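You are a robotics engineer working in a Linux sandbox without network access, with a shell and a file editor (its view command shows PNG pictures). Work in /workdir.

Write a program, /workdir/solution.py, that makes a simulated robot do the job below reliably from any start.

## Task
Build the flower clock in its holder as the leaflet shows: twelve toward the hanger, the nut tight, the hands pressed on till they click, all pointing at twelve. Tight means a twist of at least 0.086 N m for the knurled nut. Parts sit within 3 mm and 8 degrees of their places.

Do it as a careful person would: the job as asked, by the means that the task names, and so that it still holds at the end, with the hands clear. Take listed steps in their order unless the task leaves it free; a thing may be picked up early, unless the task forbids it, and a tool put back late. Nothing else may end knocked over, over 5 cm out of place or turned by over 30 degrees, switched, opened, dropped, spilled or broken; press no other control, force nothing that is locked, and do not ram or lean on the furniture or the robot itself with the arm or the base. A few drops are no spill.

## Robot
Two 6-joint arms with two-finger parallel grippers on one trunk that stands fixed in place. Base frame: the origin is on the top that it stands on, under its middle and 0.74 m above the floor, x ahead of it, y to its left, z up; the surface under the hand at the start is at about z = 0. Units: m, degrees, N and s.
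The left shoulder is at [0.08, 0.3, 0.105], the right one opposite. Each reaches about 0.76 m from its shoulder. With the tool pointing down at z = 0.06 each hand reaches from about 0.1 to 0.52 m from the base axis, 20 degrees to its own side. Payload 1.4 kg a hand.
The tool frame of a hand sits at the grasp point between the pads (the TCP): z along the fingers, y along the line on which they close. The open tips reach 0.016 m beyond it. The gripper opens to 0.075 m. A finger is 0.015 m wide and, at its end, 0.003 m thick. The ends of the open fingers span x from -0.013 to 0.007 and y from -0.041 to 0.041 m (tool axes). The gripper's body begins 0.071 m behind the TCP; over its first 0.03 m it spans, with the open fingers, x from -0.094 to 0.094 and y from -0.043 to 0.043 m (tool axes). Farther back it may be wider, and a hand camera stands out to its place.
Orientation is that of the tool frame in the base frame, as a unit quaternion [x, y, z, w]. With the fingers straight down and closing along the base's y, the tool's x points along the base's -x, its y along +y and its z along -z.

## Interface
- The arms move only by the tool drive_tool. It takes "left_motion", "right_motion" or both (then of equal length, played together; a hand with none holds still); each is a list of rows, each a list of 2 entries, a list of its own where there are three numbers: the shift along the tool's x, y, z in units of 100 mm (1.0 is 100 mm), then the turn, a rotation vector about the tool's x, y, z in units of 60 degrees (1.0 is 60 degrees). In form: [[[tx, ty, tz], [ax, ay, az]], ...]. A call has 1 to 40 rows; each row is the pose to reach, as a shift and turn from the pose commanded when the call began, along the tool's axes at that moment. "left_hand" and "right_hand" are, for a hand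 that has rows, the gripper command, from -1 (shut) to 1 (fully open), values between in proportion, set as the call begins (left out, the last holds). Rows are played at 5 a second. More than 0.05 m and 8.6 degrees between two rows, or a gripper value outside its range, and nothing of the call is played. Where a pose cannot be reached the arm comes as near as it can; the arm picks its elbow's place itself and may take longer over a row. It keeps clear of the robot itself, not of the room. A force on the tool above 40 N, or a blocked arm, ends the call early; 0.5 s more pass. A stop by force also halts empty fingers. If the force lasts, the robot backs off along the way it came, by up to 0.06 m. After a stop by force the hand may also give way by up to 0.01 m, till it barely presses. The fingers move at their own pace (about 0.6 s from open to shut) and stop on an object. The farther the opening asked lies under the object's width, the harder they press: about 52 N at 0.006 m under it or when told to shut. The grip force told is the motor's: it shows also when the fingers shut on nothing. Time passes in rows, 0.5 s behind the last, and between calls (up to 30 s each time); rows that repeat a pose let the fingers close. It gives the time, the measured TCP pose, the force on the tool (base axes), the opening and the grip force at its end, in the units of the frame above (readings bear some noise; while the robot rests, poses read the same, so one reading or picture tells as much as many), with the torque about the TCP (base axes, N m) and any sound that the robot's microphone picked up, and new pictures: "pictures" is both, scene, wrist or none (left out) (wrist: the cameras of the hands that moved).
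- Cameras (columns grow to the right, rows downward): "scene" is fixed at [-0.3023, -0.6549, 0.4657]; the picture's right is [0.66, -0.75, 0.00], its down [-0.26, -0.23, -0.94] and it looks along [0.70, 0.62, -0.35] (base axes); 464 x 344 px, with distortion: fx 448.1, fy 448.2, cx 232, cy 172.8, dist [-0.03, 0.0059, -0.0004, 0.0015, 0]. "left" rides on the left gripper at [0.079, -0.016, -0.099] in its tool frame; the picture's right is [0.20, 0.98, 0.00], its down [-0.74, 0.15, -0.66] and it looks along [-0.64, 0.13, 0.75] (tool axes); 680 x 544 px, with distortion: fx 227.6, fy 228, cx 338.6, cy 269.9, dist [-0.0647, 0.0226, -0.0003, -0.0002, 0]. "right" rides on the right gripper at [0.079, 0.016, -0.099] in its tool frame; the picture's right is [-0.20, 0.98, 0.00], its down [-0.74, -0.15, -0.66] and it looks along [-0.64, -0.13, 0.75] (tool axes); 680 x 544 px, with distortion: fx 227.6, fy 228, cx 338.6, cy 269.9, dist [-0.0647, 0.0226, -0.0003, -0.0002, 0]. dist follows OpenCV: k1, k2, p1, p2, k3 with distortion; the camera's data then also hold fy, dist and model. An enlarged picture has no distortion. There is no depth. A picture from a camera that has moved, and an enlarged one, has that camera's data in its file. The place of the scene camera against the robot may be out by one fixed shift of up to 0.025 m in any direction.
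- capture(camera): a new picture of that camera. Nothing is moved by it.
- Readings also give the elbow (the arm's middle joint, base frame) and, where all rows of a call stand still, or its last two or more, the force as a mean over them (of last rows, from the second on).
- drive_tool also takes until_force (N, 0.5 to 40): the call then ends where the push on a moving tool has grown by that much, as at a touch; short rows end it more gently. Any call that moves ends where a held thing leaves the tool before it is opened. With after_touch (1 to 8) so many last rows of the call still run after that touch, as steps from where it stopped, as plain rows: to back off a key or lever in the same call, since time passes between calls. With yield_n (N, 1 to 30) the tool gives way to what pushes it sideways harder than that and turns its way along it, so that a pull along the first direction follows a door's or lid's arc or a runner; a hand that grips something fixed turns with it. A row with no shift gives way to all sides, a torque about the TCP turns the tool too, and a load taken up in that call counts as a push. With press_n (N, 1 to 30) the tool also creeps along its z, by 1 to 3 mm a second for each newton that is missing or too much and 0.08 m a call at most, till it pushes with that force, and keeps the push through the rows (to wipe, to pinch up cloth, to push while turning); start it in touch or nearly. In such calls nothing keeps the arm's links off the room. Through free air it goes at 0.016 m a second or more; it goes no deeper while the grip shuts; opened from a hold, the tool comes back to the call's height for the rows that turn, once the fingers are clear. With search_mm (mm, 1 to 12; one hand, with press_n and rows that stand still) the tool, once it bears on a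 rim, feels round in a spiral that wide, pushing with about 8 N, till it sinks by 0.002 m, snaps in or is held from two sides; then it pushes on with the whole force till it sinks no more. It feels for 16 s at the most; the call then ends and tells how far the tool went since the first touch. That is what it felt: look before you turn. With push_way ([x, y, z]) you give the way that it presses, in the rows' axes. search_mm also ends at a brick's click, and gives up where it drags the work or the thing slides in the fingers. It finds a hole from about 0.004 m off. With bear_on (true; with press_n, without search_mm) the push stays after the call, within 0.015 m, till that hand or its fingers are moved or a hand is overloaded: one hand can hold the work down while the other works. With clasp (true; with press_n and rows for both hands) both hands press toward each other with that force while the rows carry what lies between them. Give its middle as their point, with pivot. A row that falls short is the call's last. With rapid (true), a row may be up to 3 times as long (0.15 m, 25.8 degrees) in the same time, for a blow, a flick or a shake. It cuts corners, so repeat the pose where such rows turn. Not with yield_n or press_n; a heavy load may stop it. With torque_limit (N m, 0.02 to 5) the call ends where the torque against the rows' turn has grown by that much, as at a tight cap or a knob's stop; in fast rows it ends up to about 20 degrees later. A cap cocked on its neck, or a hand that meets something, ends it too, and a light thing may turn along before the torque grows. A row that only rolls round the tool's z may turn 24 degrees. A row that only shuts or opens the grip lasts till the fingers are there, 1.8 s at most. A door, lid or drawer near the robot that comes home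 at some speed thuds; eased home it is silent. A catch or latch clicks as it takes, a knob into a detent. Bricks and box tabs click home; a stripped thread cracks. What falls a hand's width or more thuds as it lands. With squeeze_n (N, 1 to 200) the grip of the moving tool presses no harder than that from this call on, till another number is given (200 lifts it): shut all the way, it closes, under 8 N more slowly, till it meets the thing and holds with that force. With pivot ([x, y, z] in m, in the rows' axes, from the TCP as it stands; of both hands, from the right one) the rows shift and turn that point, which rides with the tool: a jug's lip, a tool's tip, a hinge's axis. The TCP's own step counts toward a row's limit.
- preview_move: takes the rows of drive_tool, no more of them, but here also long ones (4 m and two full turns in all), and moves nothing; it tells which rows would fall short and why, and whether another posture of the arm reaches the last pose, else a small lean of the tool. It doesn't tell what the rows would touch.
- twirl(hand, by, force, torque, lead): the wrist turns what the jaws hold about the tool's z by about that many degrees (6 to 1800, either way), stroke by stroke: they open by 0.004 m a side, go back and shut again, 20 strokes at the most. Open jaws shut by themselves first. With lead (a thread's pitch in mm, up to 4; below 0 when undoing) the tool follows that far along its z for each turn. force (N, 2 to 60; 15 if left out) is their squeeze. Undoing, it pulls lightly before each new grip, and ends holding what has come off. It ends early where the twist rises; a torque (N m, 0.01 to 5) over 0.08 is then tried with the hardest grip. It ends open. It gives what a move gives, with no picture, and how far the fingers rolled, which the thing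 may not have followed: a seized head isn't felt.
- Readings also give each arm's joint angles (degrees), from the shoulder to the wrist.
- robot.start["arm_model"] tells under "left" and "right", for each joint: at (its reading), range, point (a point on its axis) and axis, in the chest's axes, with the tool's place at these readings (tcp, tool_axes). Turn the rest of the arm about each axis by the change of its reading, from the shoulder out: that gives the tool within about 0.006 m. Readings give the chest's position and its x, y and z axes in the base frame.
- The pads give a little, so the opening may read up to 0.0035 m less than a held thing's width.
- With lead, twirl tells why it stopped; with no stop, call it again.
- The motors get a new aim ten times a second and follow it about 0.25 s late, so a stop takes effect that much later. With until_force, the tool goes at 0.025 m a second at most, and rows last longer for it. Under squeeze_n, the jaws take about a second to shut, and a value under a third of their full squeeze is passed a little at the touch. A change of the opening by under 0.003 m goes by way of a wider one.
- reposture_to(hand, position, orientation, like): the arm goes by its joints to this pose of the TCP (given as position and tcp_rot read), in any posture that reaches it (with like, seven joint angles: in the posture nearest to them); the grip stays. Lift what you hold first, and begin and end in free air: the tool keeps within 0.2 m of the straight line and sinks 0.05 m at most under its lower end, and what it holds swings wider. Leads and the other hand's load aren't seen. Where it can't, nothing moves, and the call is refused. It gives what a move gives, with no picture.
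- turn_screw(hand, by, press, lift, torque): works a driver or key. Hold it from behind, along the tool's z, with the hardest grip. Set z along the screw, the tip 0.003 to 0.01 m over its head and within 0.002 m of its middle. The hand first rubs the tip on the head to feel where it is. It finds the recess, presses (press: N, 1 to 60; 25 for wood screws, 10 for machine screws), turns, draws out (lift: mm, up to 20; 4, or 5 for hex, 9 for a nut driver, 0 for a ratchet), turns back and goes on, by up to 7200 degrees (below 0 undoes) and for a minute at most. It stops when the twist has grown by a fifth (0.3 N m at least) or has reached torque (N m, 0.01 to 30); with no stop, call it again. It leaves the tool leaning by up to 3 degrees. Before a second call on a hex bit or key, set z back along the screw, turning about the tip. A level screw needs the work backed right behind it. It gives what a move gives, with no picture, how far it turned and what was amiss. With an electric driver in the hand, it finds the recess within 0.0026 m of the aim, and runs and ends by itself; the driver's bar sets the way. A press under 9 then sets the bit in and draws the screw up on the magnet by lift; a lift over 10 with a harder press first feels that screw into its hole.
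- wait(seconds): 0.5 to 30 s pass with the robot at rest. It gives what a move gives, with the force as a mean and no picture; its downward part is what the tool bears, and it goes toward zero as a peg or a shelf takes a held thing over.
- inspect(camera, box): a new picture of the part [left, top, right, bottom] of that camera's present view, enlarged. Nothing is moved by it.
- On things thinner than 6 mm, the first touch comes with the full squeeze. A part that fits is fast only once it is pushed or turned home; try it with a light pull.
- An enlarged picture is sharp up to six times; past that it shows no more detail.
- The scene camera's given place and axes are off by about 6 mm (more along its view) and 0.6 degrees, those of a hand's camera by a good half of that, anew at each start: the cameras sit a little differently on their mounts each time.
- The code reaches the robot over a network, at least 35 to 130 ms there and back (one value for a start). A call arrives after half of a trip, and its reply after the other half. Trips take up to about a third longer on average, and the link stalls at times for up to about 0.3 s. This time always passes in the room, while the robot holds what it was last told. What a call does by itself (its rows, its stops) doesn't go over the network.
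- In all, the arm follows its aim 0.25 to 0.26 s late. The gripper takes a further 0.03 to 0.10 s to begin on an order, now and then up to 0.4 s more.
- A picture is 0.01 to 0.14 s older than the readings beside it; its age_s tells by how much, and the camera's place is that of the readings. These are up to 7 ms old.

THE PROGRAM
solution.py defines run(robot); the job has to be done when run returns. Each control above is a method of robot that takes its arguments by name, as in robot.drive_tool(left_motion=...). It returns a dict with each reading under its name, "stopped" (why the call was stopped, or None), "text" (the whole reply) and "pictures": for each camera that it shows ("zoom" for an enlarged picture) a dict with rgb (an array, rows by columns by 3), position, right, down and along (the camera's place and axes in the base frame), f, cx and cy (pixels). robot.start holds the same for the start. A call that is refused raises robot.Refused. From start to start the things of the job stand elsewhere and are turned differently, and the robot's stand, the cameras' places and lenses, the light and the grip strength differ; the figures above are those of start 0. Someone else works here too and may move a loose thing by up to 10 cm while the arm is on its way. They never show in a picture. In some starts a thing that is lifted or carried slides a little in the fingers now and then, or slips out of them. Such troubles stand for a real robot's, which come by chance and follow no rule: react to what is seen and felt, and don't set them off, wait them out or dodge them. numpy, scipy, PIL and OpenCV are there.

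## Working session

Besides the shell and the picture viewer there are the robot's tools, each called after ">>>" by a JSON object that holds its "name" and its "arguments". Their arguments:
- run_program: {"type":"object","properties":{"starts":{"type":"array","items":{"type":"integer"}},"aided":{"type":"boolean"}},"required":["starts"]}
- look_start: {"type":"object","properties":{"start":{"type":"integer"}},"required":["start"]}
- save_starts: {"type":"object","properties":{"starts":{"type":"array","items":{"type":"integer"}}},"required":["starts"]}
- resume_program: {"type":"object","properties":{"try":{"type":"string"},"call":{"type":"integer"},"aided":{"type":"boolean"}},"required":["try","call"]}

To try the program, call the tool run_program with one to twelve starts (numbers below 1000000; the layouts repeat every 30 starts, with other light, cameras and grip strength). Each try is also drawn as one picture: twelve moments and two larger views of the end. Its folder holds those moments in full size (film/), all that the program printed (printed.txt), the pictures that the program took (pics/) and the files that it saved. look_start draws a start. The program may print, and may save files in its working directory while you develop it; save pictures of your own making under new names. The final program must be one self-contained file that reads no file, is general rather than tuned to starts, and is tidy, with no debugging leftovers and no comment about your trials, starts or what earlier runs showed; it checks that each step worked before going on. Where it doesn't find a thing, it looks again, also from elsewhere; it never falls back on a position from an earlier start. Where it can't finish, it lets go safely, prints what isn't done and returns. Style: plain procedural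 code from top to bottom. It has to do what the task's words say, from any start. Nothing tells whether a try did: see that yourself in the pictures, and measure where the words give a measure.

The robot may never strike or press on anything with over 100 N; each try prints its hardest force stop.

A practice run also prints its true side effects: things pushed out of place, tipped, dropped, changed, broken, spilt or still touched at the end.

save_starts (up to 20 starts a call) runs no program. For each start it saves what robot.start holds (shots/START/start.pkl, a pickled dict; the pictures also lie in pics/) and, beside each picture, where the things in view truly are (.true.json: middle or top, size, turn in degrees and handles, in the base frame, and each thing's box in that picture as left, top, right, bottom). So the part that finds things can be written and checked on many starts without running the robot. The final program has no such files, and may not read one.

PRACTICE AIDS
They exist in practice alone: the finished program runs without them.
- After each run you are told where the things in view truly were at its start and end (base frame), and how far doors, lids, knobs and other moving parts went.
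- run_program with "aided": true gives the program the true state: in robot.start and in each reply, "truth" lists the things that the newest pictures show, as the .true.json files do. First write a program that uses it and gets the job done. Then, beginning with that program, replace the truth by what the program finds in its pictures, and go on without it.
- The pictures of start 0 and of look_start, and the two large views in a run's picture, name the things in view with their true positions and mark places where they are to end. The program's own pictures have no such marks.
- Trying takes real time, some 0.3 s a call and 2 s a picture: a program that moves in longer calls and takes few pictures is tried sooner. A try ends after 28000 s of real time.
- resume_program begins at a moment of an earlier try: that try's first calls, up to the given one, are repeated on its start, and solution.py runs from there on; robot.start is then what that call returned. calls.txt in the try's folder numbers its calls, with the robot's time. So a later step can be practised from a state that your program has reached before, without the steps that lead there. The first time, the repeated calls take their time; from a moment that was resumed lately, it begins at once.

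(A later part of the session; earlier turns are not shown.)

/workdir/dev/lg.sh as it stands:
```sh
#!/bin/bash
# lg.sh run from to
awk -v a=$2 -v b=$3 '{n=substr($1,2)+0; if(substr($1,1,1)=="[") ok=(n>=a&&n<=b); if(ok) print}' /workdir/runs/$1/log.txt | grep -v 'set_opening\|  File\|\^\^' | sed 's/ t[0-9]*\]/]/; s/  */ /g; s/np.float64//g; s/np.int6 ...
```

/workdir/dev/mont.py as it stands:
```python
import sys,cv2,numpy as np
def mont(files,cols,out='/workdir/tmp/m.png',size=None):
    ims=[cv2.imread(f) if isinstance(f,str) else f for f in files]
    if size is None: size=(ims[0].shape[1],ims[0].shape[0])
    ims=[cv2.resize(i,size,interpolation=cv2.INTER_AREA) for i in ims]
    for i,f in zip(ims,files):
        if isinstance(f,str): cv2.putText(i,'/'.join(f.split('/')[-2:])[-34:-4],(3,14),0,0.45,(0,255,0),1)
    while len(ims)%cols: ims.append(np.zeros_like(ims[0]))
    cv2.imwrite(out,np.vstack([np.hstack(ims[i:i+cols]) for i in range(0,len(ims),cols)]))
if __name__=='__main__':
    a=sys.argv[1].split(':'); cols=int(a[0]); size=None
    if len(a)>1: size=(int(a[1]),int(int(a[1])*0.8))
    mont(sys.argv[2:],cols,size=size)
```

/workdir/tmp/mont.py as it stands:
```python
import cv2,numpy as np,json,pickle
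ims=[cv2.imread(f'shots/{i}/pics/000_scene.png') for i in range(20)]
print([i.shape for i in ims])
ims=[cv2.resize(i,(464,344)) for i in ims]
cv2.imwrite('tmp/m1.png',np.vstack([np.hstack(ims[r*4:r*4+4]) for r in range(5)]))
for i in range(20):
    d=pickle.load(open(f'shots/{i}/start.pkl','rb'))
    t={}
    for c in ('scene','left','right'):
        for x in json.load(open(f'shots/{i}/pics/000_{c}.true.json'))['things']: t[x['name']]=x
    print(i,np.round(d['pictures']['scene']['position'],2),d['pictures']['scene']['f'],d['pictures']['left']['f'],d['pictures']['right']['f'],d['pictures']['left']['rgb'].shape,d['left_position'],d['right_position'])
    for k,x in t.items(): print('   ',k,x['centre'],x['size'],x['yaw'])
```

```bash
cd /workdir; cat src/f_tasks.py | head -450
```

```text
# ---------------------------------------------------------------- looking around

BOARD_OF = {"left": "dial board", "right": "hands board"}
# Where a hand goes to look: heading of the arm toward the middle, distance from its foot, turn of the hand toward the middle
LOOKOUTS = [(0, 0.21, 0), (40, 0.25, 10), (-30, 0.21, -10), (55, 0.27, 35), (20, 0.27, 0), (65, 0.33, 0), (-60, 0.22, -10)]


def see_fixtures(picture):
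    """Looks for the large things that stand still; gives those that were found."""
    standing = [name for name in (*FIXTURES, DIAL) if name in W["things"] and W["things"][name]["on"] not in SIDE]
    return {name for name in standing if see(picture, name, 0.55)}


def look_out(hand, spot):
    if spot[0] > 45:
        park(OTHER[hand])
    travel(hand, posture(hand, *spot), FULL_OPENING)
    picture = wide_picture(hand)
    find_mount(hand, picture)
    see_fixtures(picture)
    return picture


def survey():
    """Finds the boards, the holder and, if it shows, the spacer."""
    for hand in SIDE:
        find_mount(hand, prepared(hand, W["lens"][hand]))
    for turn, spot in enumerate(LOOKOUTS):
        for hand in SIDE:
            wanted = [name for name in (BOARD_OF[hand], "holder") if name not in W["things"]]
            if turn < 2 or wanted or not W["mounted"][hand]:
                picture = look_out(hand, spot)
                for name in wanted:
                    find_fixture(picture, name)
                if turn and SPACER not in W["things"] and all(name in W["things"] for name in FIXTURES):
                    find_loose(picture, SPACER)
    missing = [name for name in FIXTURES if name not in W["things"]] + [f"{hand} fingers" for hand in SIDE if not W["mounted"][hand]]
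    if missing:
        raise Unfinished("not found: " + ", ".join(missing))


def look_for(picture, name):
    """Looks for a part on its peg, on the shaft and lying about."""
    hand, board = picture["hand"], PARTS[name][4]
    if board and in_view(picture, thing_pose(board)[:3, 3]) and not see(picture, board, 0.4):
        find_fixture(picture, board)
    pins = [(board, apply(thing_pose(board), peg_pose(name)[:3, 3]))] if board else []
    pins += [("movement", on_axis(rest_height(name)))] * (name in W["taken"])
    return any(in_view(picture, place) and find_near(hand, name, place, on) for on, place in pins) or find_loose(picture, name)


def search(name):
    """Looks around for a part that isn't where it was thought to be, first near its last place."""
    place = W["last place"].pop(name, np.array([0.25, -0.1, 0])) * [1, 1, 0]
    hands = sorted(SIDE, key=lambda hand: np.linalg.norm(place - arm_base(hand)))
    for hand in hands:
        park(OTHER[hand])
        if watch(hand, ring_points(0.03, ground(place[None])[0] + 0.01, 8, place), 0.22):
            picture = wide_picture(hand)
            see_fixtures(picture)
            if look_for(picture, name):
                return
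    for hand in hands:
        park(OTHER[hand])
        if any(look_for(look_out(hand, spot), name) for spot in LOOKOUTS):
            return
    raise Unfinished(f"the {name} is nowhere to be seen")


def study(hand, name, wide=True):
    """Looks closely at a part; tells whether it was found."""
    if wide:
        picture = wide_picture(hand)
        see_fixtures(picture)
        see(picture, name)
    middle = apply(thing_pose(name), SURFACE[name].mean(0))
    picture = close_picture(hand, middle, np.ptp(SURFACE[name], axis=0).max() + 0.06)
    if is_on(name, "movement"):
        see(picture, "movement")
    return see(picture, name, shifted=True)


def study_shaft(hands, name, wide=True):
    """Looks closely, with one hand's camera or both, at the shaft and at a part over it or on it."""
    pictures = []
    for hand in hands:
        if wide:
            picture = wide_picture(hand)
            if not {"holder", "movement", DIAL} & see_fixtures(picture):
                find_fixture(picture, "holder")
        pictures.append(close_picture(hand, (on_axis(0.08) + apply(thing_pose(name), SURFACE[name].mean(0))) / 2, 0.1))
        for other in (NUT, *POINTER, "movement"):
            if other == "movement" or other != name and is_on(other, "movement"):
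                see(pictures[-1], other)
    return see(pictures[0], name, shifted=True, also=pictures[1:])


# ---------------------------------------------------------------- taking parts

SQUEEZE = 20
FINGER_TIPS = np.array([0, 0, TIP])


def in_hand(hand, name):
    return inv(tool_pose(hand)) @ thing_pose(name)


def on_shaft(name):
    """A part's pose in the movement's frame."""
    return inv(thing_pose("movement")) @ thing_pose(name)


def on_axis(height):
    """The point at a height on the shaft's axis."""
    return apply(thing_pose("movement"), np.array([0, 0, height]))


def clear_rise(name):
    """How far a part has to go up to be free of its peg or of the shaft."""
    return max(0.02, SHAFT_TIP + 0.01 - on_shaft(name)[2, 3]) if is_on(name, "movement") else 0.02


def grasp(hand, name, grip):
    """Closes the fingers on a part from above."""
    park(OTHER[hand])
    travel(hand, over(hand, thing_pose(name) @ grip, clear_rise(name) + 0.015), open_for(name))
    for height, step in ((HEIGHT[name] + 0.004, 0.008), (MM, 0.004)):
        if not study(hand, name) and shown(hand, name) > 0.4:
            lose(name, "is not where it was")
        move(hand, lifted(thing_pose(name) @ grip, height), step)
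    study(hand, name, False)
    trim(hand, inv(grip)[:3, 3], thing_pose(name)[:3, 3], 0.8 * MM, 0.6 * MM, 8)
    if is_on(name, None) and HEIGHT[name] < 3 * MM:
        sink(hand, inv(grip)[:3, 3], thing_pose(name)[2, 3] - 2.5 * MM, 1)
    ease(hand)
    set_opening(hand, 0, SQUEEZE)
    doubt(name, spread(0.5, 0.15, 1.5, 5))
    if not holds(hand, name):
        set_opening(hand, open_for(name))
        lift(hand, clear_rise(name))
        lose(name, "was missed by the fingers")
    study(hand, name, False)
    hand_over(name, hand)
    W["taken"].add(name)


def take(hand, name, grip):
    rise = clear_rise(name)
    grasp(hand, name, grip)
    if name in POINTER and W["clicked"]:
        let_go(hand, name)
        raise Mishap(f"the {name} has clicked on as it was gripped")
    lift(hand, rise, 0.005)
    doubt(name, spread(0.15, 0.15, 1.5, 1))


def set_down(hand, name, T):
    """Lays the part in the hand down at a pose."""
    travel(hand, over(hand, T @ inv(in_hand(hand, name)), 0.025))
    see_fixtures(wide_picture(hand))
    move(hand, lifted(T, 5 * MM) @ inv(in_hand(hand, name)), 0.006)
    sink(hand, in_hand(hand, name)[:3, 3], T[2, 3] - 3 * MM, 1.5)
    ease(hand)
    suppose(name, None, pose((*thing_pose(name)[:2, 3], T[2, 3]), rz(yaw_of(thing_pose(name)))), spread(3, 0.3, 1.5, 4))
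    if name == DIAL:
        withdraw(hand)
    else:
        set_opening(hand, open_for(name))
        lift(hand, 0.03)


def pick(name):
    """Takes a part with a grip that serves for putting it on, if need be by way of the table; gives the hand."""
    for to_clock in (True, False, True):
        choice = choose_top_grip(name, thing_pose(name), is_on(name, None), to_clock)
        if choice:
            hand, grip = choice
            spot = None if to_clock else free_spot(hand, name, grip)
            if to_clock or spot is not None:
                take(hand, name, grip)
                if to_clock:
                    return hand
                set_down(hand, name, spot)
    raise Unfinished(f"there is no way to grip the {name}")


# ---------------------------------------------------------------- putting parts on the shaft

def off_axis(name):
    return np.linalg.norm(on_shaft(name)[:2, 3])


def step_of(name):
    """The radius, the foot and the top of the step of the shaft on which a part sits."""
    return SHAFT[1 + list(POINTER).index(name) if name in POINTER else 0]


def entry_height(name):
    return step_of(name)[2]


def rest_height(name):
    """Where a part comes to lie when it is put on."""
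    return THREAD_START if name == NUT else SEAT[name]


def twelve():
    """The heading for the hands: midway between the hanger's line and the dial's twelve."""
    return yaw_of(on_shaft(DIAL)) / 2 if is_on(DIAL, "movement") else 0.0


def sits(name, allowed_turn=5.0):
    """Whether a part is seen to lie on its seat; a clock hand has to agree with both the hanger and the dial."""
    if not is_on(name, "movement"):
        return False
    T = on_shaft(name)
    lines = (0, 2 * twelve()) if name in POINTER else (0,) if name == HANGER else ()
    straight = all(abs(yaw_of(T) - line) < allowed_turn for line in lines)
    slack, droop = (2.5 * MM, 9) if name in POINTER else (2 * MM, 5)
    return straight and off_axis(name) < 2.5 * MM and abs(T[2, 3] - rest_height(name)) < slack and tilt_of(T) < droop


def centre(hand, name, tolerance, tries):
    """Brings the hole of the part in the hand to where the shoulder will lower it onto its step of the shaft."""
    hole = in_hand(hand, name)[:3, 3]
    fall = point_jacobian(hand, read_joints(hand), hole)[:3, SHOULDER]
    goal = on_axis(entry_height(name)) + fall / fall[2] * (on_shaft(name)[2, 3] - entry_height(name))
    trim(hand, hole, goal, tolerance, 5 * MM, tries)


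def lower(hand, name, height, push=3.0):
    return sink(hand, in_hand(hand, name)[:3, 3], on_axis(height)[2], push)


def work_down(hand, name, height, push=3.0):
    """Lowers the part in the hand onto its step of the shaft, and wiggles it where it is held up on the step's edge."""
    for size in (1.5 * MM, 3 * MM, 0):
        if lower(hand, name, height, push) or W["clicked"] or not size:
            return
        if name not in POINTER and on_shaft(name)[2, 3] < entry_height(name) - 2 * MM:
            return
        wiggle(hand, in_hand(hand, name)[:3, 3], size)


def thread(hand, name, yaw):
    """Brings the part in the hand down the shaft and onto its own step.

    The fingers hide most of a pointer from their own camera, so the other hand's camera watches it from the side.
    """
    entry, top, cameras = entry_height(name), SHAFT_TIP + 0.012, [hand]

    def start():
        if placing_comfort(hand, name, inv(in_hand(hand, name)), yaw, around_clock(hand)) < -0.6:
            put_away(hand)
            raise Mishap(f"the {name} has slid too far in the fingers")
        return swung_up(hand, needed_joints(hand, seat_pose(name, yaw, entry) @ inv(in_hand(hand, name))), top - entry)

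    def lies_below(height, off):
        if not W["clicked"]:
            ease(hand)
            doubt(name, spread(0.15, 0.5, 1.5, 0.5))
            study_shaft(cameras, name, False)
        return W["clicked"] or on_shaft(name)[2, 3] < height and off_axis(name) < off

    travel(hand, start())
    for attempt in range(5):
        for _ in range(4):
            study_shaft(cameras, name)
            if np.abs(start() - read_joints(hand)).max() < 2.5 and off_axis(name) < 5 * MM:
                break
            glide(hand, [start()], 0.006)
        if name in POINTER and attempt % 2 == 0:
            pointer = apply(thing_pose(name), SURFACE[name][-5:] + [0, 0, MM])
            cameras = [hand] + [OTHER[hand]] * watch(OTHER[hand], pointer, 0.18, 0.5)
            study_shaft(cameras, name)
        centre(hand, name, 0.7 * MM, 6)
        lower(hand, name, entry + 4.5 * MM)
        study_shaft(cameras, name)
        if is_round(name) or abs(yaw_of(on_shaft(name)) - yaw) < 3.5:
            centre(hand, name, 0.35 * MM, 5)
            work_down(hand, name, max(entry - 3 * MM, rest_height(name)))
            if lies_below(entry - 1.5 * MM, 3 * MM):
                if name not in POINTER or press(hand, name) and lies_below(SEAT[name] + 0.7 * MM, 1.2 * MM):
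                    return
        lift(hand, top - on_shaft(name)[2, 3], 0.005)
    raise Unfinished(f"the {name} won't go onto the shaft")


def press(hand, name):
    """Presses the clock hand in the grip down, harder and harder, till it clicks; False if it points wrong for that."""
    straight = abs(yaw_of(on_shaft(name)) - twelve()) < 5
    for push in (1.5, 3, 5, 8):
        if straight and not W["clicked"]:
            lower(hand, name, SEAT[name] - 5 * MM, push)
    return straight or W["clicked"]


def let_go(hand, name):
    """Leaves a part on the clock and looks how it sits."""
    ease(hand)
    unsure = spread(0.1, 0.3, 0.5, 3) if W["clicked"] else spread(0.3, 0.7, 1.5, 3)
    suppose(name, "movement", pose((0, 0, rest_height(name)), rz(yaw_of(on_shaft(name)))), unsure)
    set_opening(hand, open_for(name))
    lift(hand, SHAFT_TIP + 0.012 - min(rest_height(name), 0.085))
    if not study(hand, name):
        lose(name, "is not on its seat")


def fit_ring(name):
    hand = pick(name)
    yaw = best_placing(hand, name, inv(in_hand(hand, name)))[2]
    thread(hand, name, yaw)
    if rest_height(name) < 0.065:
        move(hand, seat_pose(name, yaw, SEAT[name] + 5 * MM) @ inv(in_hand(hand, name)), 0.004)
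        study_shaft([hand], name, False)
    lower(hand, name, rest_height(name) + max(DIP[name], 0) * MM + 0.5 * MM, 1.5)
    let_go(hand, name)


def press_again(name):
    """Grips a clock hand that lies loose on its step high on the hub, and presses it."""
    choice = choose_top_grip(name, thing_pose(name), False)
    if choice is None:
        raise Unfinished(f"there is no way to grip the {name}")
    hand, grip = choice
    W["clicked"] = None
    grasp(hand, name, lifted(grip, 0.8 * MM))
    pressed = press(hand, name)
    let_go(hand, name)
    if pressed and W["clicked"] is None:  # a click that falls between two calls isn't heard
        W["clicked"] = on_shaft(name)[2, 3] < SEAT[name] + 0.8 * MM


def fit_hand(name):
    if W["clicked"]:
        raise Unfinished(f"the {name} has clicked on askew")
    if sits(name):
        press_again(name)
    else:
        hand = pick(name)
        thread(hand, name, twelve())
        let_go(hand, name)


# ---------------------------------------------------------------- the dial

def study_dial(hand):
    """Tells whether the dial was found."""
    see_fixtures(wide_picture(hand))
    picture = close_picture(hand, thing_pose(DIAL)[:3, 3], 0.19)
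    see(picture, "holder")
    see(picture, DIAL, shifted=True)
    read_dial(picture)
    return see(picture, DIAL)


def pinch_dial(hand, pinch):
    """Takes the dial off its stand by the rim."""
    grip = side_grip(*pinch)
    park(OTHER[hand])
    travel(hand, needed_joints(hand, thing_pose(DIAL) @ grip @ pose((0, 0, -0.04))), pinch_opening(pinch[-1]))
    if not {DIAL, "dial board"} & see_fixtures(wide_picture(hand)):
        picture = wide_picture(OTHER[hand])
        if in_view(picture, thing_pose(DIAL)[:3, 3]) and not {DIAL, "dial board"} & see_fixtures(picture):
            lose(DIAL, "is not where it was")
    move(hand, thing_pose(DIAL) @ grip)
    see_fixtures(wide_picture(hand))
    trim(hand, inv(grip)[:3, 3], thing_pose(DIAL)[:3, 3], 3 * MM, 1.5 * MM)
    ease(hand)
    set_opening(hand, 0, 6)
    set_opening(hand, 0, 40)
    T = in_hand(hand, DIAL)
    up = np.array([0, np.sign(T[1, 2]), 0])
    R = cv2.Rodrigues(np.cross(T[:3, 2], up))[0] @ T[:3, :3]
    suppose(DIAL, hand, pose(T[:3, 3] * [1, 0, 1] - up * HEIGHT[DIAL] / 2, R), spread(2, 1.5, 2.5, 1.5))
    W["taken"].add(DIAL)
    lift(hand, 0.025, 0.012)


def withdraw(hand):
    """Lets go of the dial's rim."""
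    set_opening(hand, 0.01, 6)
    back = tool_pose(hand)[:3, 2] * [-1, -1, 0]
    move(hand, pose(0.04 * back / np.linalg.norm(back)) @ tool_pose(hand))


def lay_dial(hand, pinch):
    """Puts the dial on the shaft while the other hand's camera watches."""
    helper = OTHER[hand]

    def aim(height):
        R = thing_pose("movement")[:3, :3] @ side_grip(*pinch)[:3, :3]
        return pose(on_axis(height) - R @ in_hand(hand, DIAL)[:3, 3], R)

    def look():
        see_fixtures(wide_picture(hand))
        see(close_picture(hand, on_axis(0.075), 0.1), "movement")
        return study_dial(helper)

    travel(hand, needed_joints(hand, aim(SHAFT_TIP + 0.018)))
    if not watch(helper, apply(thing_pose(DIAL), np.vstack([ring_points(0.055, 0.003, 12), ring_points(0.003, 0.003, 4)]))):
        raise Unfinished(f"the {helper} hand has no place to look from")
    for _ in range(4):
        for _ in range(4):
            if not (look() or look()):
                lose(DIAL, "is not seen in the fingers")
            if off_axis(DIAL) < MM and on_shaft(DIAL)[2, 3] < SHAFT_TIP + 0.014:
                break
            trim(hand, in_hand(hand, DIAL)[:3, 3], on_axis(SHAFT_TIP + 0.008), 0.7 * MM, 4 * MM)
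        lower(hand, DIAL, 0.085, 1.5)
        look()
        if off_axis(DIAL) < 2.5 * MM and on_shaft(DIAL)[2, 3] < 0.089:
            centre(hand, DIAL, 0.4 * MM, 5)
            work_down(hand, DIAL, DIAL_RELEASE + 2 * MM, 2)
            doubt(DIAL, spread(0.5, 0.5, 1.5, 1))
            if study_dial(helper) and off_axis(DIAL) < 2.5 * MM and on_shaft(DIAL)[2, 3] < 0.0785:
                break
        move(hand, aim(SHAFT_TIP + 0.012), 0.008)
    else:
        raise Unfinished("the dial won't go onto the shaft")
    ease(hand)
    suppose(DIAL, "movement", pose((0, 0, SEAT[DIAL]), rz(yaw_of(on_shaft(DIAL)))), spread(0.4, 0.5, 1.0, 2))
    withdraw(hand)
    if not study_dial(helper):
        lose(DIAL, "is not on its seat")


def fit_dial(name):
    choice = None if is_on(name, None) else choose_side_grip()
    if choice is None:
        raise Unfinished("there is no way to grip the dial")
    _, hand, taking, putting = choice
    pinch_dial(hand, taking)
    lay_dial(hand, putting)


# ---------------------------------------------------------------- turning the nut and the dial

NUT_OPENING, DIAL_OPENING = 0.03, 0.07
SNUG, TIGHT = 0.1, 0.125  # N m at which a stroke ends
DIAL_LEAD = 2.5  # degrees by which the nut drags the dial along as it is tightened


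def about_shaft(turner, turn, height):
    """The tool with its finger tips round the shaft at a height, turned from its middle heading."""
    R = downward(turner["middle"] + turn, turner["lean"])
    return thing_pose("movement") @ pose((0, 0, height), R) @ pose((0, 0, -TIP - 0.5 * MM))
```

```bash
cd /workdir; sed -n 450,600p src/f_tasks.py; cat src/z_run.py
```

```text
def choose_turner():
    """The hand, its lean, its middle heading and the half width of its strokes for turning about the shaft."""
    options = []
    for hand in SIDE:
        around = surroundings(hand, ["movement", *PARTS], True)
        for lean in (0, 5, 10):
            turner = {"hand": hand, "lean": lean, "middle": 0}
            turner["middle"] = min(range(-180, 180, 5), key=lambda turn: facing_cost(hand, about_shaft(turner, turn, 0.075)))
            for half in (90, 60, 30):
                poses = [about_shaft(turner, turn, z) for turn in range(-half, half + 1, 30) for z in (SEAT[WASHER], 0.085)]
                room = comfort(hand, poses, DIAL_OPENING, around)
                if room > 0:
                    far = np.linalg.norm(thing_pose("movement")[:2, 3] - arm_base(hand)[:2])
                    options.append((half / 30 + min(room, 1.5) - far - lean / 25, dict(turner, half=half)))
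    if not options:
        raise Unfinished("neither hand can turn about the shaft")
    return max(options, key=lambda o: o[0])[1]


def swing(turner, turn, height, pace=8.0, **options):
    """Turns the tool about the shaft, by pace degrees a row; gives why it stopped early, or None."""
    hand = turner["hand"]
    T = inv(thing_pose("movement")) @ tool_pose(hand)
    start = [wrap(yaw_of(T) + 180 - turner["middle"]), apply(T, FINGER_TIPS)[2] - 0.5 * MM]
    ways = np.linspace(start, [turn, height], int(abs(turn - start[0]) / (2 * pace - 2)) + 2)[1:]
    return glide(hand, [needed_joints(hand, about_shaft(turner, *way)) for way in ways], 0.03, pace, **options)


def dial_turn(hand):
    """By how much the dial's twelve is off the hanger's line, as a hand over the shaft sees it."""
    doubt(DIAL, spread(0.1, 0, 0.2, 1))
    picture = wide_picture(hand)
    read_dial(picture)
    see_fixtures(picture)
    return yaw_of(on_shaft(DIAL))


def turn_dial(turner, goal, allowed_miss, pushes):
    """Turns the dial with the tips of the open fingers pressed on it; tells whether it had to be turned."""
    hand, top, turned = turner["hand"], SEAT[WASHER], False
    for push in pushes:
        by = np.clip(goal - dial_turn(hand), -2 * turner["half"], 2 * turner["half"])
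        if abs(by) < allowed_miss:
            break
        set_opening(hand, DIAL_OPENING)
        swing(turner, -by / 2, top + 8 * MM)
        dial_turn(hand)
        sink(hand, FINGER_TIPS, on_axis(top - 2 * MM)[2], 1.5)
        swing(turner, by / 2, top, 2.0, press_n=push)
        lift(hand, 0.01)
        displace(DIAL, pose(R=rz(by * (abs(by) > 30))))
        turned = True
    if turned:
        set_opening(hand, NUT_OPENING)
    return turned


def nut_height(hand, expected):
    """Looks how far down the nut is."""
    suppose(NUT, "movement", pose((0, 0, expected)), spread(0.05, 0.7, 0.1, 0.1))
    picture = close_picture(hand, on_axis(0.08), 0.09)
    see(picture, "movement")
    see(picture, NUT)
    return float(np.clip(on_shaft(NUT)[2, 3], SEAT[NUT], THREAD_START))


def nut_stroke(turner, half, squeeze, pace, limit):
    """One clockwise stroke on the nut; tells whether its twist reached the limit."""
    hand, height = turner["hand"], on_shaft(NUT)[2, 3]
    swing(turner, half, height + 3 * MM)
    height = nut_height(hand, height)
    trim(hand, FINGER_TIPS, on_axis(height + 2.5 * MM), 1.2 * MM, 1.5 * MM, 5)
    set_opening(hand, 0, squeeze)
    gripped, fall = holds(hand, NUT), PITCH * half / 180
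    stopped = gripped and swing(turner, -half, height + 2.5 * MM - fall, pace, torque_limit=limit)
    ease(hand)
    set_opening(hand, NUT_OPENING)
    if gripped and not stopped:
        displace(NUT, pose((0, 0, max(-fall, SEAT[NUT] - on_shaft(NUT)[2, 3]))))
    return "torque" in str(stopped)


def tighten(turner):
    if not any(nut_stroke(turner, 30, 200, 3.0, TIGHT) for _ in range(5)):
        raise Unfinished("the nut won't get tight")


def screw_nut():
    """Runs the nut down, sets the dial's twelve toward the hanger, and tightens the nut."""
    turner = choose_turner()
    hand, half = turner["hand"], turner["half"]
    park(OTHER[hand])
    travel(hand, over(hand, about_shaft(turner, 0, 0.082), 0.02), NUT_OPENING)
    dial_turn(hand)
    move(hand, about_shaft(turner, 0, 0.082))
    turn_dial(turner, DIAL_LEAD, 10, (2, 2, 4, 4))
    aligned = False
    for _ in range(22 * 90 // half):
        snug = nut_stroke(turner, half, 40, 8.0, SNUG)
        left = on_shaft(NUT)[2, 3] - SEAT[NUT]
        if snug and left < 3 * MM:
            break
        if left < 2.2 * MM and not aligned:
            turn_dial(turner, DIAL_LEAD, 2, (2, 4, 7))
            aligned = True
    else:
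        raise Unfinished("the nut won't run down")
    tighten(turner)
    for _ in range(3):
        if abs(dial_turn(hand)) > 4 and turn_dial(turner, DIAL_LEAD / 2, 1.5, (7, 14)):
            tighten(turner)
    swing(turner, 0, 0.08)
    lift(hand, 0.025)
    if not study(hand, NUT) or on_shaft(NUT)[2, 3] > SEAT[NUT] + 3 * MM:
        raise Unfinished("the nut is not down on the washer")
    suppose(NUT, "movement", pose((0, 0, SEAT[NUT])), spread(0.1, 0.3, 0.2, 0.1))


# ---------------------------------------------------------------- the job

def begin(robot):
    W.clear()
    W.update({"robot": robot, "read": robot.start, "clicked": None, "last place": {}, "taken": set()})
    start_filter([*FIXTURES, *PARTS])
    start_cameras()
    start_arms()


def done(name):
    return W["clicked"] and sits(name, 8) if name in POINTER else sits(name)


def put_on(name):
    """Puts a part on the clock, and tries again where that goes wrong."""
    W["clicked"] = None
    fit = fit_dial if name == DIAL else fit_hand if name in POINTER else fit_ring
    for _ in range(5):
        try:
            if name not in W["things"]:
                search(name)
            if not done(name):
                fit(name)
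            if done(name):
                return
        except Mishap as mishap:
            print(f"Trying again: {mishap}.")
    raise Unfinished(f"the {name} won't sit as it should")


def put_away(hand):
    """Lays down what a hand still holds: the dial on its stand, other parts on the table."""
    name = held_by(hand)
    if name and off_axis(name) < 5 * MM and on_shaft(name)[2, 3] < SHAFT_TIP:
        lift(hand, SHAFT_TIP + 0.012 - on_shaft(name)[2, 3])
    if name == DIAL:
        set_down(hand, name, thing_pose("dial board") @ peg_pose(name))
    elif name:
        spot = free_spot(hand, name, inv(in_hand(hand, name)))
        if spot is None:
            raise Unfinished(f"there is no place for the {name}")
        set_down(hand, name, spot)


def run(robot):
    begin(robot)
    steps = [HANGER, GASKET, SPACER, DIAL, WASHER, NUT, "tightening", *POINTER]
    try:
        survey()
        while steps:
            screw_nut() if steps[0] == "tightening" else put_on(steps[0])
            steps.pop(0)
    except Unfinished as trouble:
        print(f"Stopped: {trouble}. Not done: {', '.join(steps)}.")
    for hand in SIDE:
        try:
            put_away(hand)
            park(hand)
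        except (Unfinished, Mishap) as trouble:
            print(f"The {hand} hand is not clear: {trouble}.")
```

```bash
cd /workdir; grep -n "STEP\|MISHAP\|UNFINISHED\|ALL SIT\|PRESS_AGAIN\|CHECKPOINT" runs/022_start91/log.txt | cut -c1-200 | tail -20; echo; grep -n "STEP\|MISHAP\|UNFINISHED\|ALL SIT\|PRESS_AGAIN\|CHECKPOINT" runs/022_start125/log.txt | cut -c1-200| tail -12; echo;  grep -n "STEP\|MISHAP\|UNFINISHED\|ALL SIT\|PRESS_AGAIN\|CHECKPOINT" runs/022_start99/log.txt | cut -c1-200| tail -12
```

```text
62:[72 t80] STEP steel hanger xyz[ 0.03 -0.38 56.24] yaw-0.1 tilt0.0 ''
107:[128 t141] STEP rubber gasket xyz[ 0.31  0.29 57.12] yaw-75.0 tilt0.4 ''
153:[192 t213] STEP dial spacer xyz[-0.27 -0.2  59.26] yaw40.2 tilt0.5 ''
155:[193 t217] === CHECKPOINT spac call 193 real 521s
195:[248 t300] STEP flowered dial xyz[-0.08 -0.23 67.65] yaw1.0 tilt0.5 ''
238:[303 t363] STEP brass washer xyz[-0.22  0.43 69.57] yaw30.1 tilt4.9 ''
280:[346 t406] STEP knurled nut xyz[-0.03 -0.02 76.64] yaw15.3 tilt0.8 ''
282:[347 t409] === CHECKPOINT nut call 347 real 1029s
469:[501 t783] STEP screw xyz[ 0.  -0.  70.3] yaw0.0 tilt0.0 xyz[ 0.28  0.   67.07] yaw-2.2 tilt0.7
471:[502 t786] === CHECKPOINT tight call 502 real 2195s
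523:[564 t850] STEP hour hand xyz[ 0.04  0.03 80.21] yaw-1.2 tilt0.1 ' snap'
588:[638 t955] STEP minute hand xyz[-0.06  0.19 86.41] yaw-4.9 tilt0.5 ' snap'
675:[732 t1096] STEP second hand xyz[ 0.07  0.04 90.4 ] yaw-2.7 tilt0.4 ' snap'

155:[193 t212] === CHECKPOINT spac call 193 real 510s
196:[249 t311] STEP flowered dial xyz[ 0.06 -0.49 66.97] yaw-60.4 tilt0.6 ''
239:[306 t385] STEP brass washer xyz[-0.08 -0.01 68.41] yaw29.5 tilt0.3 ''
281:[358 t436] STEP knurled nut xyz[-0.14  0.08 76.39] yaw45.0 tilt0.1 ''
283:[359 t439] === CHECKPOINT nut call 359 real 1092s
471:[503 t783] STEP screw xyz[ 0.   0.  70.3] yaw0.0 tilt0.0 xyz[ 0.47  0.26 67.36] yaw-1.1 tilt0.4
473:[504 t787] === CHECKPOINT tight call 504 real 2196s
528:[570 t872] STEP hour hand xyz[ 0.02  0.02 80.  ] yaw-0.8 tilt0.4 ' snap'
612:[666 t1003] STEP minute hand xyz[ 0.03  0.06 85.19] yaw-0.6 tilt0.2 ' snap'
789:[873 t1355] UNFINISHED the second hand won't go onto the shaft
790:[873 t1355] STEP second hand xyz[ 13.7   -5.26 103.79] yaw0.4 tilt2.6 ''
793:[873 t1355] UNFINISHED there is no place for the second hand

104:[137 t145] STEP rubber gasket xyz[ 0.01  0.12 57.3 ] yaw-45.0 tilt0.5 ''
149:[193 t199] STEP dial spacer xyz[-0.34  0.04 59.31] yaw74.6 tilt0.3 ''
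151:[194 t202] === CHECKPOINT spac call 194 real 493s
198:[260 t297] STEP flowered dial xyz[-0.25 -0.41 67.25] yaw-1.1 tilt0.7 ''
241:[322 t368] STEP brass washer xyz[-0.01  0.15 69.49] yaw29.8 tilt0.8 ''
283:[375 t418] STEP knurled nut xyz[ 0.08 -0.01 77.13] yaw44.8 tilt0.4 ''
285:[376 t421] === CHECKPOINT nut call 376 real 1069s
462:[493 t728] STEP screw xyz[-0.   0.  70.3] yaw0.0 tilt0.0 xyz[ 0.06 -0.24 67.78] yaw-1.5 tilt0.4
464:[494 t731] === CHECKPOINT tight call 494 real 2023s
540:[576 t855] STEP hour hand xyz[-0.01 -0.08 80.09] yaw-3.0 tilt0.3 ' snap'
729:[803 t1215] UNFINISHED the minute hand won't go onto the shaft
730:[803 t1215] STEP minute hand xyz[  2.07  -0.99 104.77] yaw-0.4 tilt0.1 ''
```

```bash
cd /workdir; bash dev/lg.sh 022_start91 565 740 170; ls runs/022_start91 | grep -v pkl | tail -30 | tr '\n' ' '
```

```text
[567] travel L -> 
[572] travel R -> 
[574] pic 573 r x1.0 H-38 hB+81 dial-0 minu+86
[574] pic 574 r x4.4 minu+97
[574] study R minute hand -> True 
[575] move R -> miss[ 0.76 -0.24 -1.44] rot[-0.16 0.22 -0.3 ] 
[577] pic 576 r x1.0 hB+97 dial-0 minu+92
[577] pic 577 r x4.0 minu+100
[577] study R minute hand -> True 
[578] move R -> miss[-0.14 -0.81 -0.42] rot[0.14 0.13 0.04] 
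[579] pic 579 r x3.9 minu+96
[579] study R minute hand -> True 
[579] trim R -> True miss[-0.42 -0.41 0.44] 
[582] pic 582 r x3.9 minu+100
[582] study R minute hand -> True 
[583] move R -> miss[-1.26 0.2 -2.29] rot[0.01 0.68 0. ] minu xyz[ -0.76 -281.45 37.14] yaw0.2 tilt0.8 inhand[-0.37 0.01 19.45] spin0 w11.1
[583] lift R -> minu xyz[ -0.76 -281.45 37.14] yaw0.2 tilt0.8 inhand[-0.37 0.01 19.45] spin0 w11.1
[587] travel R -> minu xyz[ -4.13 -0.01 106.82] yaw-0.7 tilt2.3 inhand[-0.37 0.01 19.45] spin0 w10.4
[589] pic 588 r x1.0 H+89 M-21 dB+94 hB-50 dial+76
[589] pic 589 r x4.7 nut+79 hour+98 M+71 minu-12/8/36/44
[589] study_shaft minute hand -> False minu xyz[ -5.34 0.91 107.87] yaw-0.3 tilt2.4 inhand[-0.38 0.01 19.46] spin0 w10.4
[592] pic 591 r x1.0 H+82 M-7 dB+84 hB-50 dial+73
[592] pic 592 r x4.7 nut+53 hour+100 M+93 minu+17/27/36/69
[592] study_shaft minute hand -> True minu xyz[ -0.64 0.56 107.67] yaw-44.7 tilt1.8 inhand[-2.63 0.2 18.15] spin-44 w10.4
[595] pic 594 r x1.0 H+86 M-21 dB+62 hB-35 dial+71
[595] pic 595 r x4.6 nut+80 hour+95 M+57 minu+100
[595] study_shaft minute hand -> True minu xyz[ 0.48 -1.27 101.43] yaw-1.4 tilt1.1 inhand[-2.68 0.21 18.23] spin-44 w10.4
[599] watch L -> True minu xyz[ -0.08 -1.24 101.52] yaw-1.2 tilt1.1 inhand[-2.68 0.21 18.23] spin-44 w10.4
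[601] pic 600 r x1.0 H+89 M-14 dB+67 hB-35 dial+72
[602] pic 601 r x4.6 nut+84 hour+97 M+57
[603] pic 602 l x1.0 H+69 M-7 hB+67 dial+67
[603] joint minute hand False 93/12 93/35 93/42 17
[603] pic 603 l x5.5 nut+60 hour+72 M-21
[603] study_shaft minute hand -> False minu xyz[ 0.04 -1.19 101.49] yaw-1.3 tilt1.1 inhand[-2.68 0.21 18.23] spin-44 w10.4
[606] trim R -> True miss[0.11 0.3 0.1 ] minu xyz[ 0.14 0.32 101.58] yaw-1.3 tilt1.5 inhand[-2.68 0.21 18.23] spin-44 w10.4
[608] sink R -> True dz-0.0 lag[-0.04 1.08 -0.25 0.21 -0.14 -0.05] minu xyz[ 0.19 0.09 94.46] yaw-1.4 tilt0.7 inhand[-2.68 0.21 18.23] spin-44 w10.4
[609] pic 609 r x1.0 H-30 dB+72 hB-15 dial-42 H+90
[609] find_fixture holder -> True minu xyz[-0.59 1.32 94.9 ] yaw-1.0 tilt1.0 inhand[-2.68 0.21 18.23] spin-44 w10.4
[611] pic 610 r x4.5 nut+76 hour+95
[612] pic 611 l x1.0 H+55 hB+61 dial+57
[612] joint minute hand False 87/10 80/17 71/10 17
[612] pic 612 l x5.5 nut+60 hour+69
[612] study_shaft minute hand -> False minu xyz[-0.65 1.5 95.3 ] yaw-1.1 tilt0.9 inhand[-2.68 0.21 18.23] spin-44 w10.4
[617] trim R -> False miss[0.33 0.21 0.61] minu xyz[ 0.41 0.29 95.9 ] yaw-1.1 tilt0.5 inhand[-2.68 0.21 18.23] spin-44 w10.4
[625] sink R -> True dz0.3 lag[-0.04 2.26 0.17 -0.53 0.05 -0. ] minu xyz[-1.2 -0.72 87.25] yaw-1.1 tilt1.4 inhand[-2.68 0.21 18.23] spin-44 w10.4
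[628] pic 627 r x4.5 nut+56 hour+76
[628] joint minute hand True 87/14 80/22 87/42 17
[628] pic 628 l x5.5 nut-14 hour-48
[628] study_shaft minute hand -> True minu xyz[-0.38 -0.24 86.79] yaw-0.8 tilt0.4 inhand[-3.26 0.27 19.54] spin-43 w10.4
[630] sink R -> False dz6.1 lag[ 0.1 1.96 -0.11 0.04 0.05 -0.01] minu xyz[-0.2 -0.85 86.1 ] yaw-0.9 tilt0.5 inhand[-3.26 0.27 19.54] spin-43 w10.4
[631] sink R -> False dz5.9 lag[ 0. 2.33 -0.05 0.05 0. 0. ] minu xyz[-0.2 -0.85 85.9 ] yaw-0.9 tilt0.5 inhand[-3.26 0.27 19.54] spin-43 w10.4
[632] CALL drive_tool ['heard: snap']
[633] sink R -> False dz4.9 lag[-0.09 2.89 0.23 -0.18 -0.04 -0.08] minu xyz[-0.52 -0.41 84.88] yaw-0.9 tilt0.7 inhand[-3.26 0.27 19.54] spin-43 w10.4
[636] move R -> miss[-0.63 -0.28 -0.9 ] rot[ 0.03 0.25 -0. ] 
[636] lift R -> 
[638] pic 637 r x1.0 H+88 dB+74 hB-48 dial-54 minu-17
[638] pic 638 r x4.3 minu+34/57/69/66
[638] study R minute hand -> True 
[638] let_go R minute hand -> xyz[-0.06 0.19 86.41] yaw-4.9 tilt0.5 
[638] TRUTH minute hand: c[348. 10. 88.] z[0.085, 0.09] yaw20.0 tilt0 
[638] STEP minute hand xyz[-0.06 0.19 86.41] yaw-4.9 tilt0.5 ' snap'
[638] TRUTH minute hand: c[348. 10. 88.] z[0.085, 0.09] yaw20.0 tilt0 
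[638] choose_top_grip second hand -> R lean10 yaw0 
[641] travel L -> 
[646] travel R -> 
[648] pic 647 r x1.0 hB+88 dial-0 seco+74
[648] pic 648 r x4.3 seco+96
[648] study R second hand -> True 
[649] move R -> miss[-2.33 0.13 -2.81] rot[-0.22 0.73 0.08] 
[651] pic 650 r x1.0 hB+98 dial-0 seco+81
[651] pic 651 r x3.9 seco+100
[651] study R second hand -> True 
[652] move R -> miss[-1.47 0.17 -0.53] rot[-0.04 0.17 0.2 ] 
[653] pic 653 r x3.8 seco+96
[653] study R second hand -> True 
[657] trim R -> True miss[ 0.42 -0.07 0.4 ] 
[660] pic 660 r x3.8 seco+97
[660] study R second hand -> True 
[661] move R -> miss[-2.27 0.57 -2.73] rot[-0.12 0.33 -0.11] seco xyz[ -1.21 -340.5 36.97] yaw-0.1 tilt0.4 inhand[-0.07 -0.1 19.12] spin-0 w11.3
[661] lift R -> seco xyz[ -1.21 -340.5 36.97] yaw-0.1 tilt0.4 inhand[-0.07 -0.1 19.12] spin-0 w11.3
[665] travel R -> seco xyz[ -2.3 -1.5 105.62] yaw-0.6 tilt1.7 inhand[-0.07 -0.1 19.12] spin-0 w10.9
[667] pic 666 r x1.0 H+86 dB+91 hB-52 dial+72
[667] pic 667 r x4.7 nut+79 hour+89 minu+80 seco+41/60/63/100
[667] study_shaft second hand -> True seco xyz[ -5.16 -2.67 105.18] yaw26.0 tilt4.8 inhand[ 1.89 -0.17 19.77] spin26 w10.9
[670] pic 669 r x1.0 H+88 hB+71 dial+66
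[670] pic 670 r x4.6 nut+53 hour-41 minu+56 seco+95
[670] study_shaft second hand -> True seco xyz[ -1.25 0.29 106.37] yaw-1.0 tilt1.4 inhand[ 1.9 -0.19 19.8 ] spin27 w10.9
[674] watch L -> True seco xyz[ -1.05 0.1 106.48] yaw-1.2 tilt1.4 inhand[ 1.9 -0.19 19.8 ] spin27 w10.9
[676] pic 675 r x1.0 H+88 hB+72 dial+70
[677] pic 676 r x4.6 nut+65 hour+85 minu-45
[678] pic 677 l x1.0 H+81 dB+70 hB+70 dial-52
[678] joint second hand True 95/61 95/59 95/59 17
[678] pic 678 l x5.6 nut-20 hour+82 minu-49
[678] study_shaft second hand -> True seco xyz[ -1.22 0.13 106.45] yaw-1.6 tilt0.2 inhand[ 2.02 -0.26 19.69] spin26 w10.9
[679] trim R -> True miss[-0.47 0.48 0.69] seco xyz[ -0.52 0.42 107.13] yaw-1.5 tilt0.5 inhand[ 2.02 -0.26 19.69] spin26 w10.9
[682] sink R -> True dz-1.7 lag[-0.07 1.14 -0.1 0.08 0.08 -0.01] seco xyz[-0.91 0.92 96.8 ] yaw-1.4 tilt1.0 inhand[ 2.02 -0.26 19.69] spin26 w10.9
[684] pic 683 r x1.0 H+89 hB+73 dial+69
[685] pic 684 r x4.5 nut+53 hour+85 minu+65
[686] pic 685 l x1.0 H+67 dB+62 hB+64 dial+57
[686] joint second hand True 96/51 96/62 96/67 17
[686] pic 686 l x5.6 nut-20 hour+74 minu-44
[686] study_shaft second hand -> True seco xyz[-0.77 0.77 97.14] yaw-0.6 tilt1.3 inhand[ 2.4 -0.25 19.09] spin27 w10.9
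[688] trim R -> True miss[ 0.14 -0.16 -0.58] seco xyz[ 0.18 -0.12 96.56] yaw-0.6 tilt1.3 inhand[ 2.4 -0.25 19.09] spin27 w10.9
[693] sink R -> True dz0.3 lag[ 0.02 1.74 -0.49 0.16 0.13 -0.02] seco xyz[-0.84 -0.75 91.31] yaw-0.7 tilt2.1 inhand[ 2.4 -0.25 19.09] spin27 w10.9
[696] pic 695 r x4.4 nut+53 hour+86 minu+64
[696] joint second hand True 84/50 85/59 88/60 17
[696] pic 696 l x5.6 nut-29 hour+76 minu+50
[696] study_shaft second hand -> True seco xyz[-1.78 -0.02 92.95] yaw-2.9 tilt4.1 inhand[ 3.25 -0.23 17.96] spin25 w10.9
[697] move R -> miss[-1.08 -1.02 1.63] rot[ 0. 0. -0.] seco xyz[ -2.88 -1.06 107.62] yaw-2.9 tilt4.1 inhand[ 3.25 -0.23 17.96] spin25 w10.9
[697] lift R -> seco xyz[ -2.88 -1.06 107.62] yaw-2.9 tilt4.1 inhand[ 3.25 -0.23 17.96] spin25 w10.9
[699] pic 698 r x1.0 H+90 hB+73 dial+70
[700] pic 699 r x4.6 nut+71 hour+89 minu-47
[701] pic 700 l x1.0 H-54 dB+62 hB+69 dial+66
[701] joint second hand True 100/64 95/96 2
[701] pic 701 l x5.6 nut+64 hour+84 minu-49
[701] study_shaft second hand -> True seco xyz[ -2.71 -0.71 108.31] yaw-2.3 tilt3.5 inhand[ 3.48 -0.21 17.55] spin26 w10.9
[704] pic 703 r x1.0 H+79 hB+71 dial+73
[705] pic 704 r x4.4 nut-24 hour-33 minu-6
[706] pic 705 l x1.0 H-55 dB+100 hB+67 dial+69
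[706] joint second hand True 83/64 83/65 86/63 17
[706] pic 706 l x5.6 nut+60 hour+82 minu-46
[706] study_shaft second hand -> True seco xyz[ 0.28 -3.08 100.91] yaw-0.8 tilt0.7 inhand[ 3.41 -0.2 17.65] spin26 w10.9
[709] trim R -> True miss[-0.03 -0. 0.64] seco xyz[ -0. 0.02 101.55] yaw-0.9 tilt1.4 inhand[ 3.41 -0.2 17.65] spin26 w10.9
[712] sink R -> True dz-0.4 lag[ 0.01 1.18 -0.09 0.12 -0.01 0.01] seco xyz[ 0.26 0.03 98.07] yaw-0.9 tilt1.1 inhand[ 3.41 -0.2 17.65] spin26 w10.9
[714] pic 713 r x1.0 H+65 hB+72 dial+58
[715] pic 714 r x4.4 nut+59 hour+84 minu+64
[716] pic 715 l x1.0 H+59 hB+66 dial+59
[716] joint second hand True 87/46 87/65 91/62 17
[716] pic 716 l x5.6 nut-47 hour+82 minu-43
[716] study_shaft second hand -> True seco xyz[-0.99 0.76 98.93] yaw-1.1 tilt1.0 inhand[ 3.92 -0.18 16.89] spin25 w10.9
[720] trim R -> True miss[-0.2 -0.22 -0.1 ] seco xyz[-0.15 -0.19 98.82] yaw-1.1 tilt0.7 inhand[ 3.92 -0.18 16.89] spin25 w10.9
[722] sink R -> True dz-0.0 lag[ 0.15 1.03 -0.16 0.16 0.09 -0.01] seco xyz[ 0.43 -0.76 90.99] yaw-1.2 tilt0.3 inhand[ 3.92 -0.18 16.89] spin25 w10.9
[725] pic 724 r x4.3 nut-41 hour+84 minu+63
[725] joint second hand True 88/64 87/64 79/65 17
[725] pic 725 l x5.6 nut-27 hour+70 minu-48
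[725] study_shaft second hand -> True seco xyz[ 0.63 -0.58 91.16] yaw-1.3 tilt1.0 inhand[ 3.92 -0.16 16.98] spin25 w10.9
[726] CALL drive_tool ['heard: snap']
[727] sink R -> False dz4.8 lag[ 0.01 1.84 -0.01 -0.01 0.13 0.13] seco xyz[ 0.27 -0.5 89.77] yaw-1.2 tilt1.2 inhand[ 3.92 -0.16 16.98] spin25 w10.9
[730] move R -> miss[-0.15 0.21 0.07] rot[ 0. 0. -0.] 
[730] lift R -> 
[732] pic 731 r x1.0 H+88 hB+71 dial+71 seco+73
[732] pic 732 r x4.0 seco+74/82/82/56
[732] study R second hand -> True 
[732] let_go R second hand -> xyz[ 0.07 0.04 90.4 ] yaw-2.7 tilt0.4 
[732] TRUTH second hand: c[377. -10. 93.] z[0.09, 0.096] yaw-92.0 tilt0 
[732] STEP second hand xyz[ 0.07 0.04 90.4 ] yaw-2.7 tilt0.4 ' snap'
[732] TRUTH second hand: c[377. -10. 93.] z[0.09, 0.096] yaw-92.0 tilt0 
[735] travel L -> 
[739] travel R -> 
[739] END
[739] TRUTH hour hand: c[369. -10. 82.] z[0.08, 0.085] yaw-90.0 tilt0 | minute hand: c[348. 10. 88.] z[0.085, 0.09] yaw20.0 tilt0 | second hand: c[377. -10. 93.] z[0.09, 
v0666.jpg v0667.jpg v0669.jpg v0670.jpg v0675.jpg v0676.jpg v0677.jpg v0678.jpg v0683.jpg v0684.jpg v0685.jpg v0686.jpg v0695.jpg v0696.jpg v0698.jpg v0699.jpg v0700.jpg v0701.jpg v0703.jpg v0704.jpg v0705.jpg v0706.jpg v0713.jpg v0714.jpg v0715.jpg v0716.jpg v0724.jpg v0725.jpg v0731.jpg v0732.jpg 
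```

```bash
cd /workdir; R=runs/022_start91; rm -f tmp/m.png; python3 dev/mont.py 3:1800 $R/v0589.jpg $R/v0592.jpg $R/v0595.jpg $R/v0603.jpg $R/v0637.jpg $R/v0638.jpg; ls $R | grep -v pkl | grep 0[56][0-9][0-9] | tr '\n' ' ' | cut -c1-1500
```

```text
j0541.jpg j0553.jpg j0603.jpg j0612.jpg j0628.jpg j0678.jpg j0686.jpg j0696.jpg v0500.jpg v0501.jpg v0508.jpg v0509.jpg v0511.jpg v0512.jpg v0514.jpg v0523.jpg v0529.jpg v0530.jpg v0532.jpg v0533.jpg v0538.jpg v0539.jpg v0540.jpg v0541.jpg v0550.jpg v0551.jpg v0552.jpg v0553.jpg v0563.jpg v0564.jpg v0573.jpg v0574.jpg v0576.jpg v0577.jpg v0579.jpg v0582.jpg v0588.jpg v0589.jpg v0591.jpg v0592.jpg v0594.jpg v0595.jpg v0600.jpg v0601.jpg v0602.jpg v0603.jpg v0609.jpg v0610.jpg v0611.jpg v0612.jpg v0627.jpg v0628.jpg v0637.jpg v0638.jpg v0647.jpg v0648.jpg v0650.jpg v0651.jpg v0653.jpg v0660.jpg v0666.jpg v0667.jpg v0669.jpg v0670.jpg v0675.jpg v0676.jpg v0677.jpg v0678.jpg v0683.jpg v0684.jpg v0685.jpg v0686.jpg v0695.jpg v0696.jpg v0698.jpg v0699.jpg 
```

View /workdir/tmp/m.png

```text
read_image /workdir/tmp/m.png failed: ret.returncode=1, ret.stderr=b'convert: the picture is 5400x2880 pixels; each side may be at most 4096\n'
```

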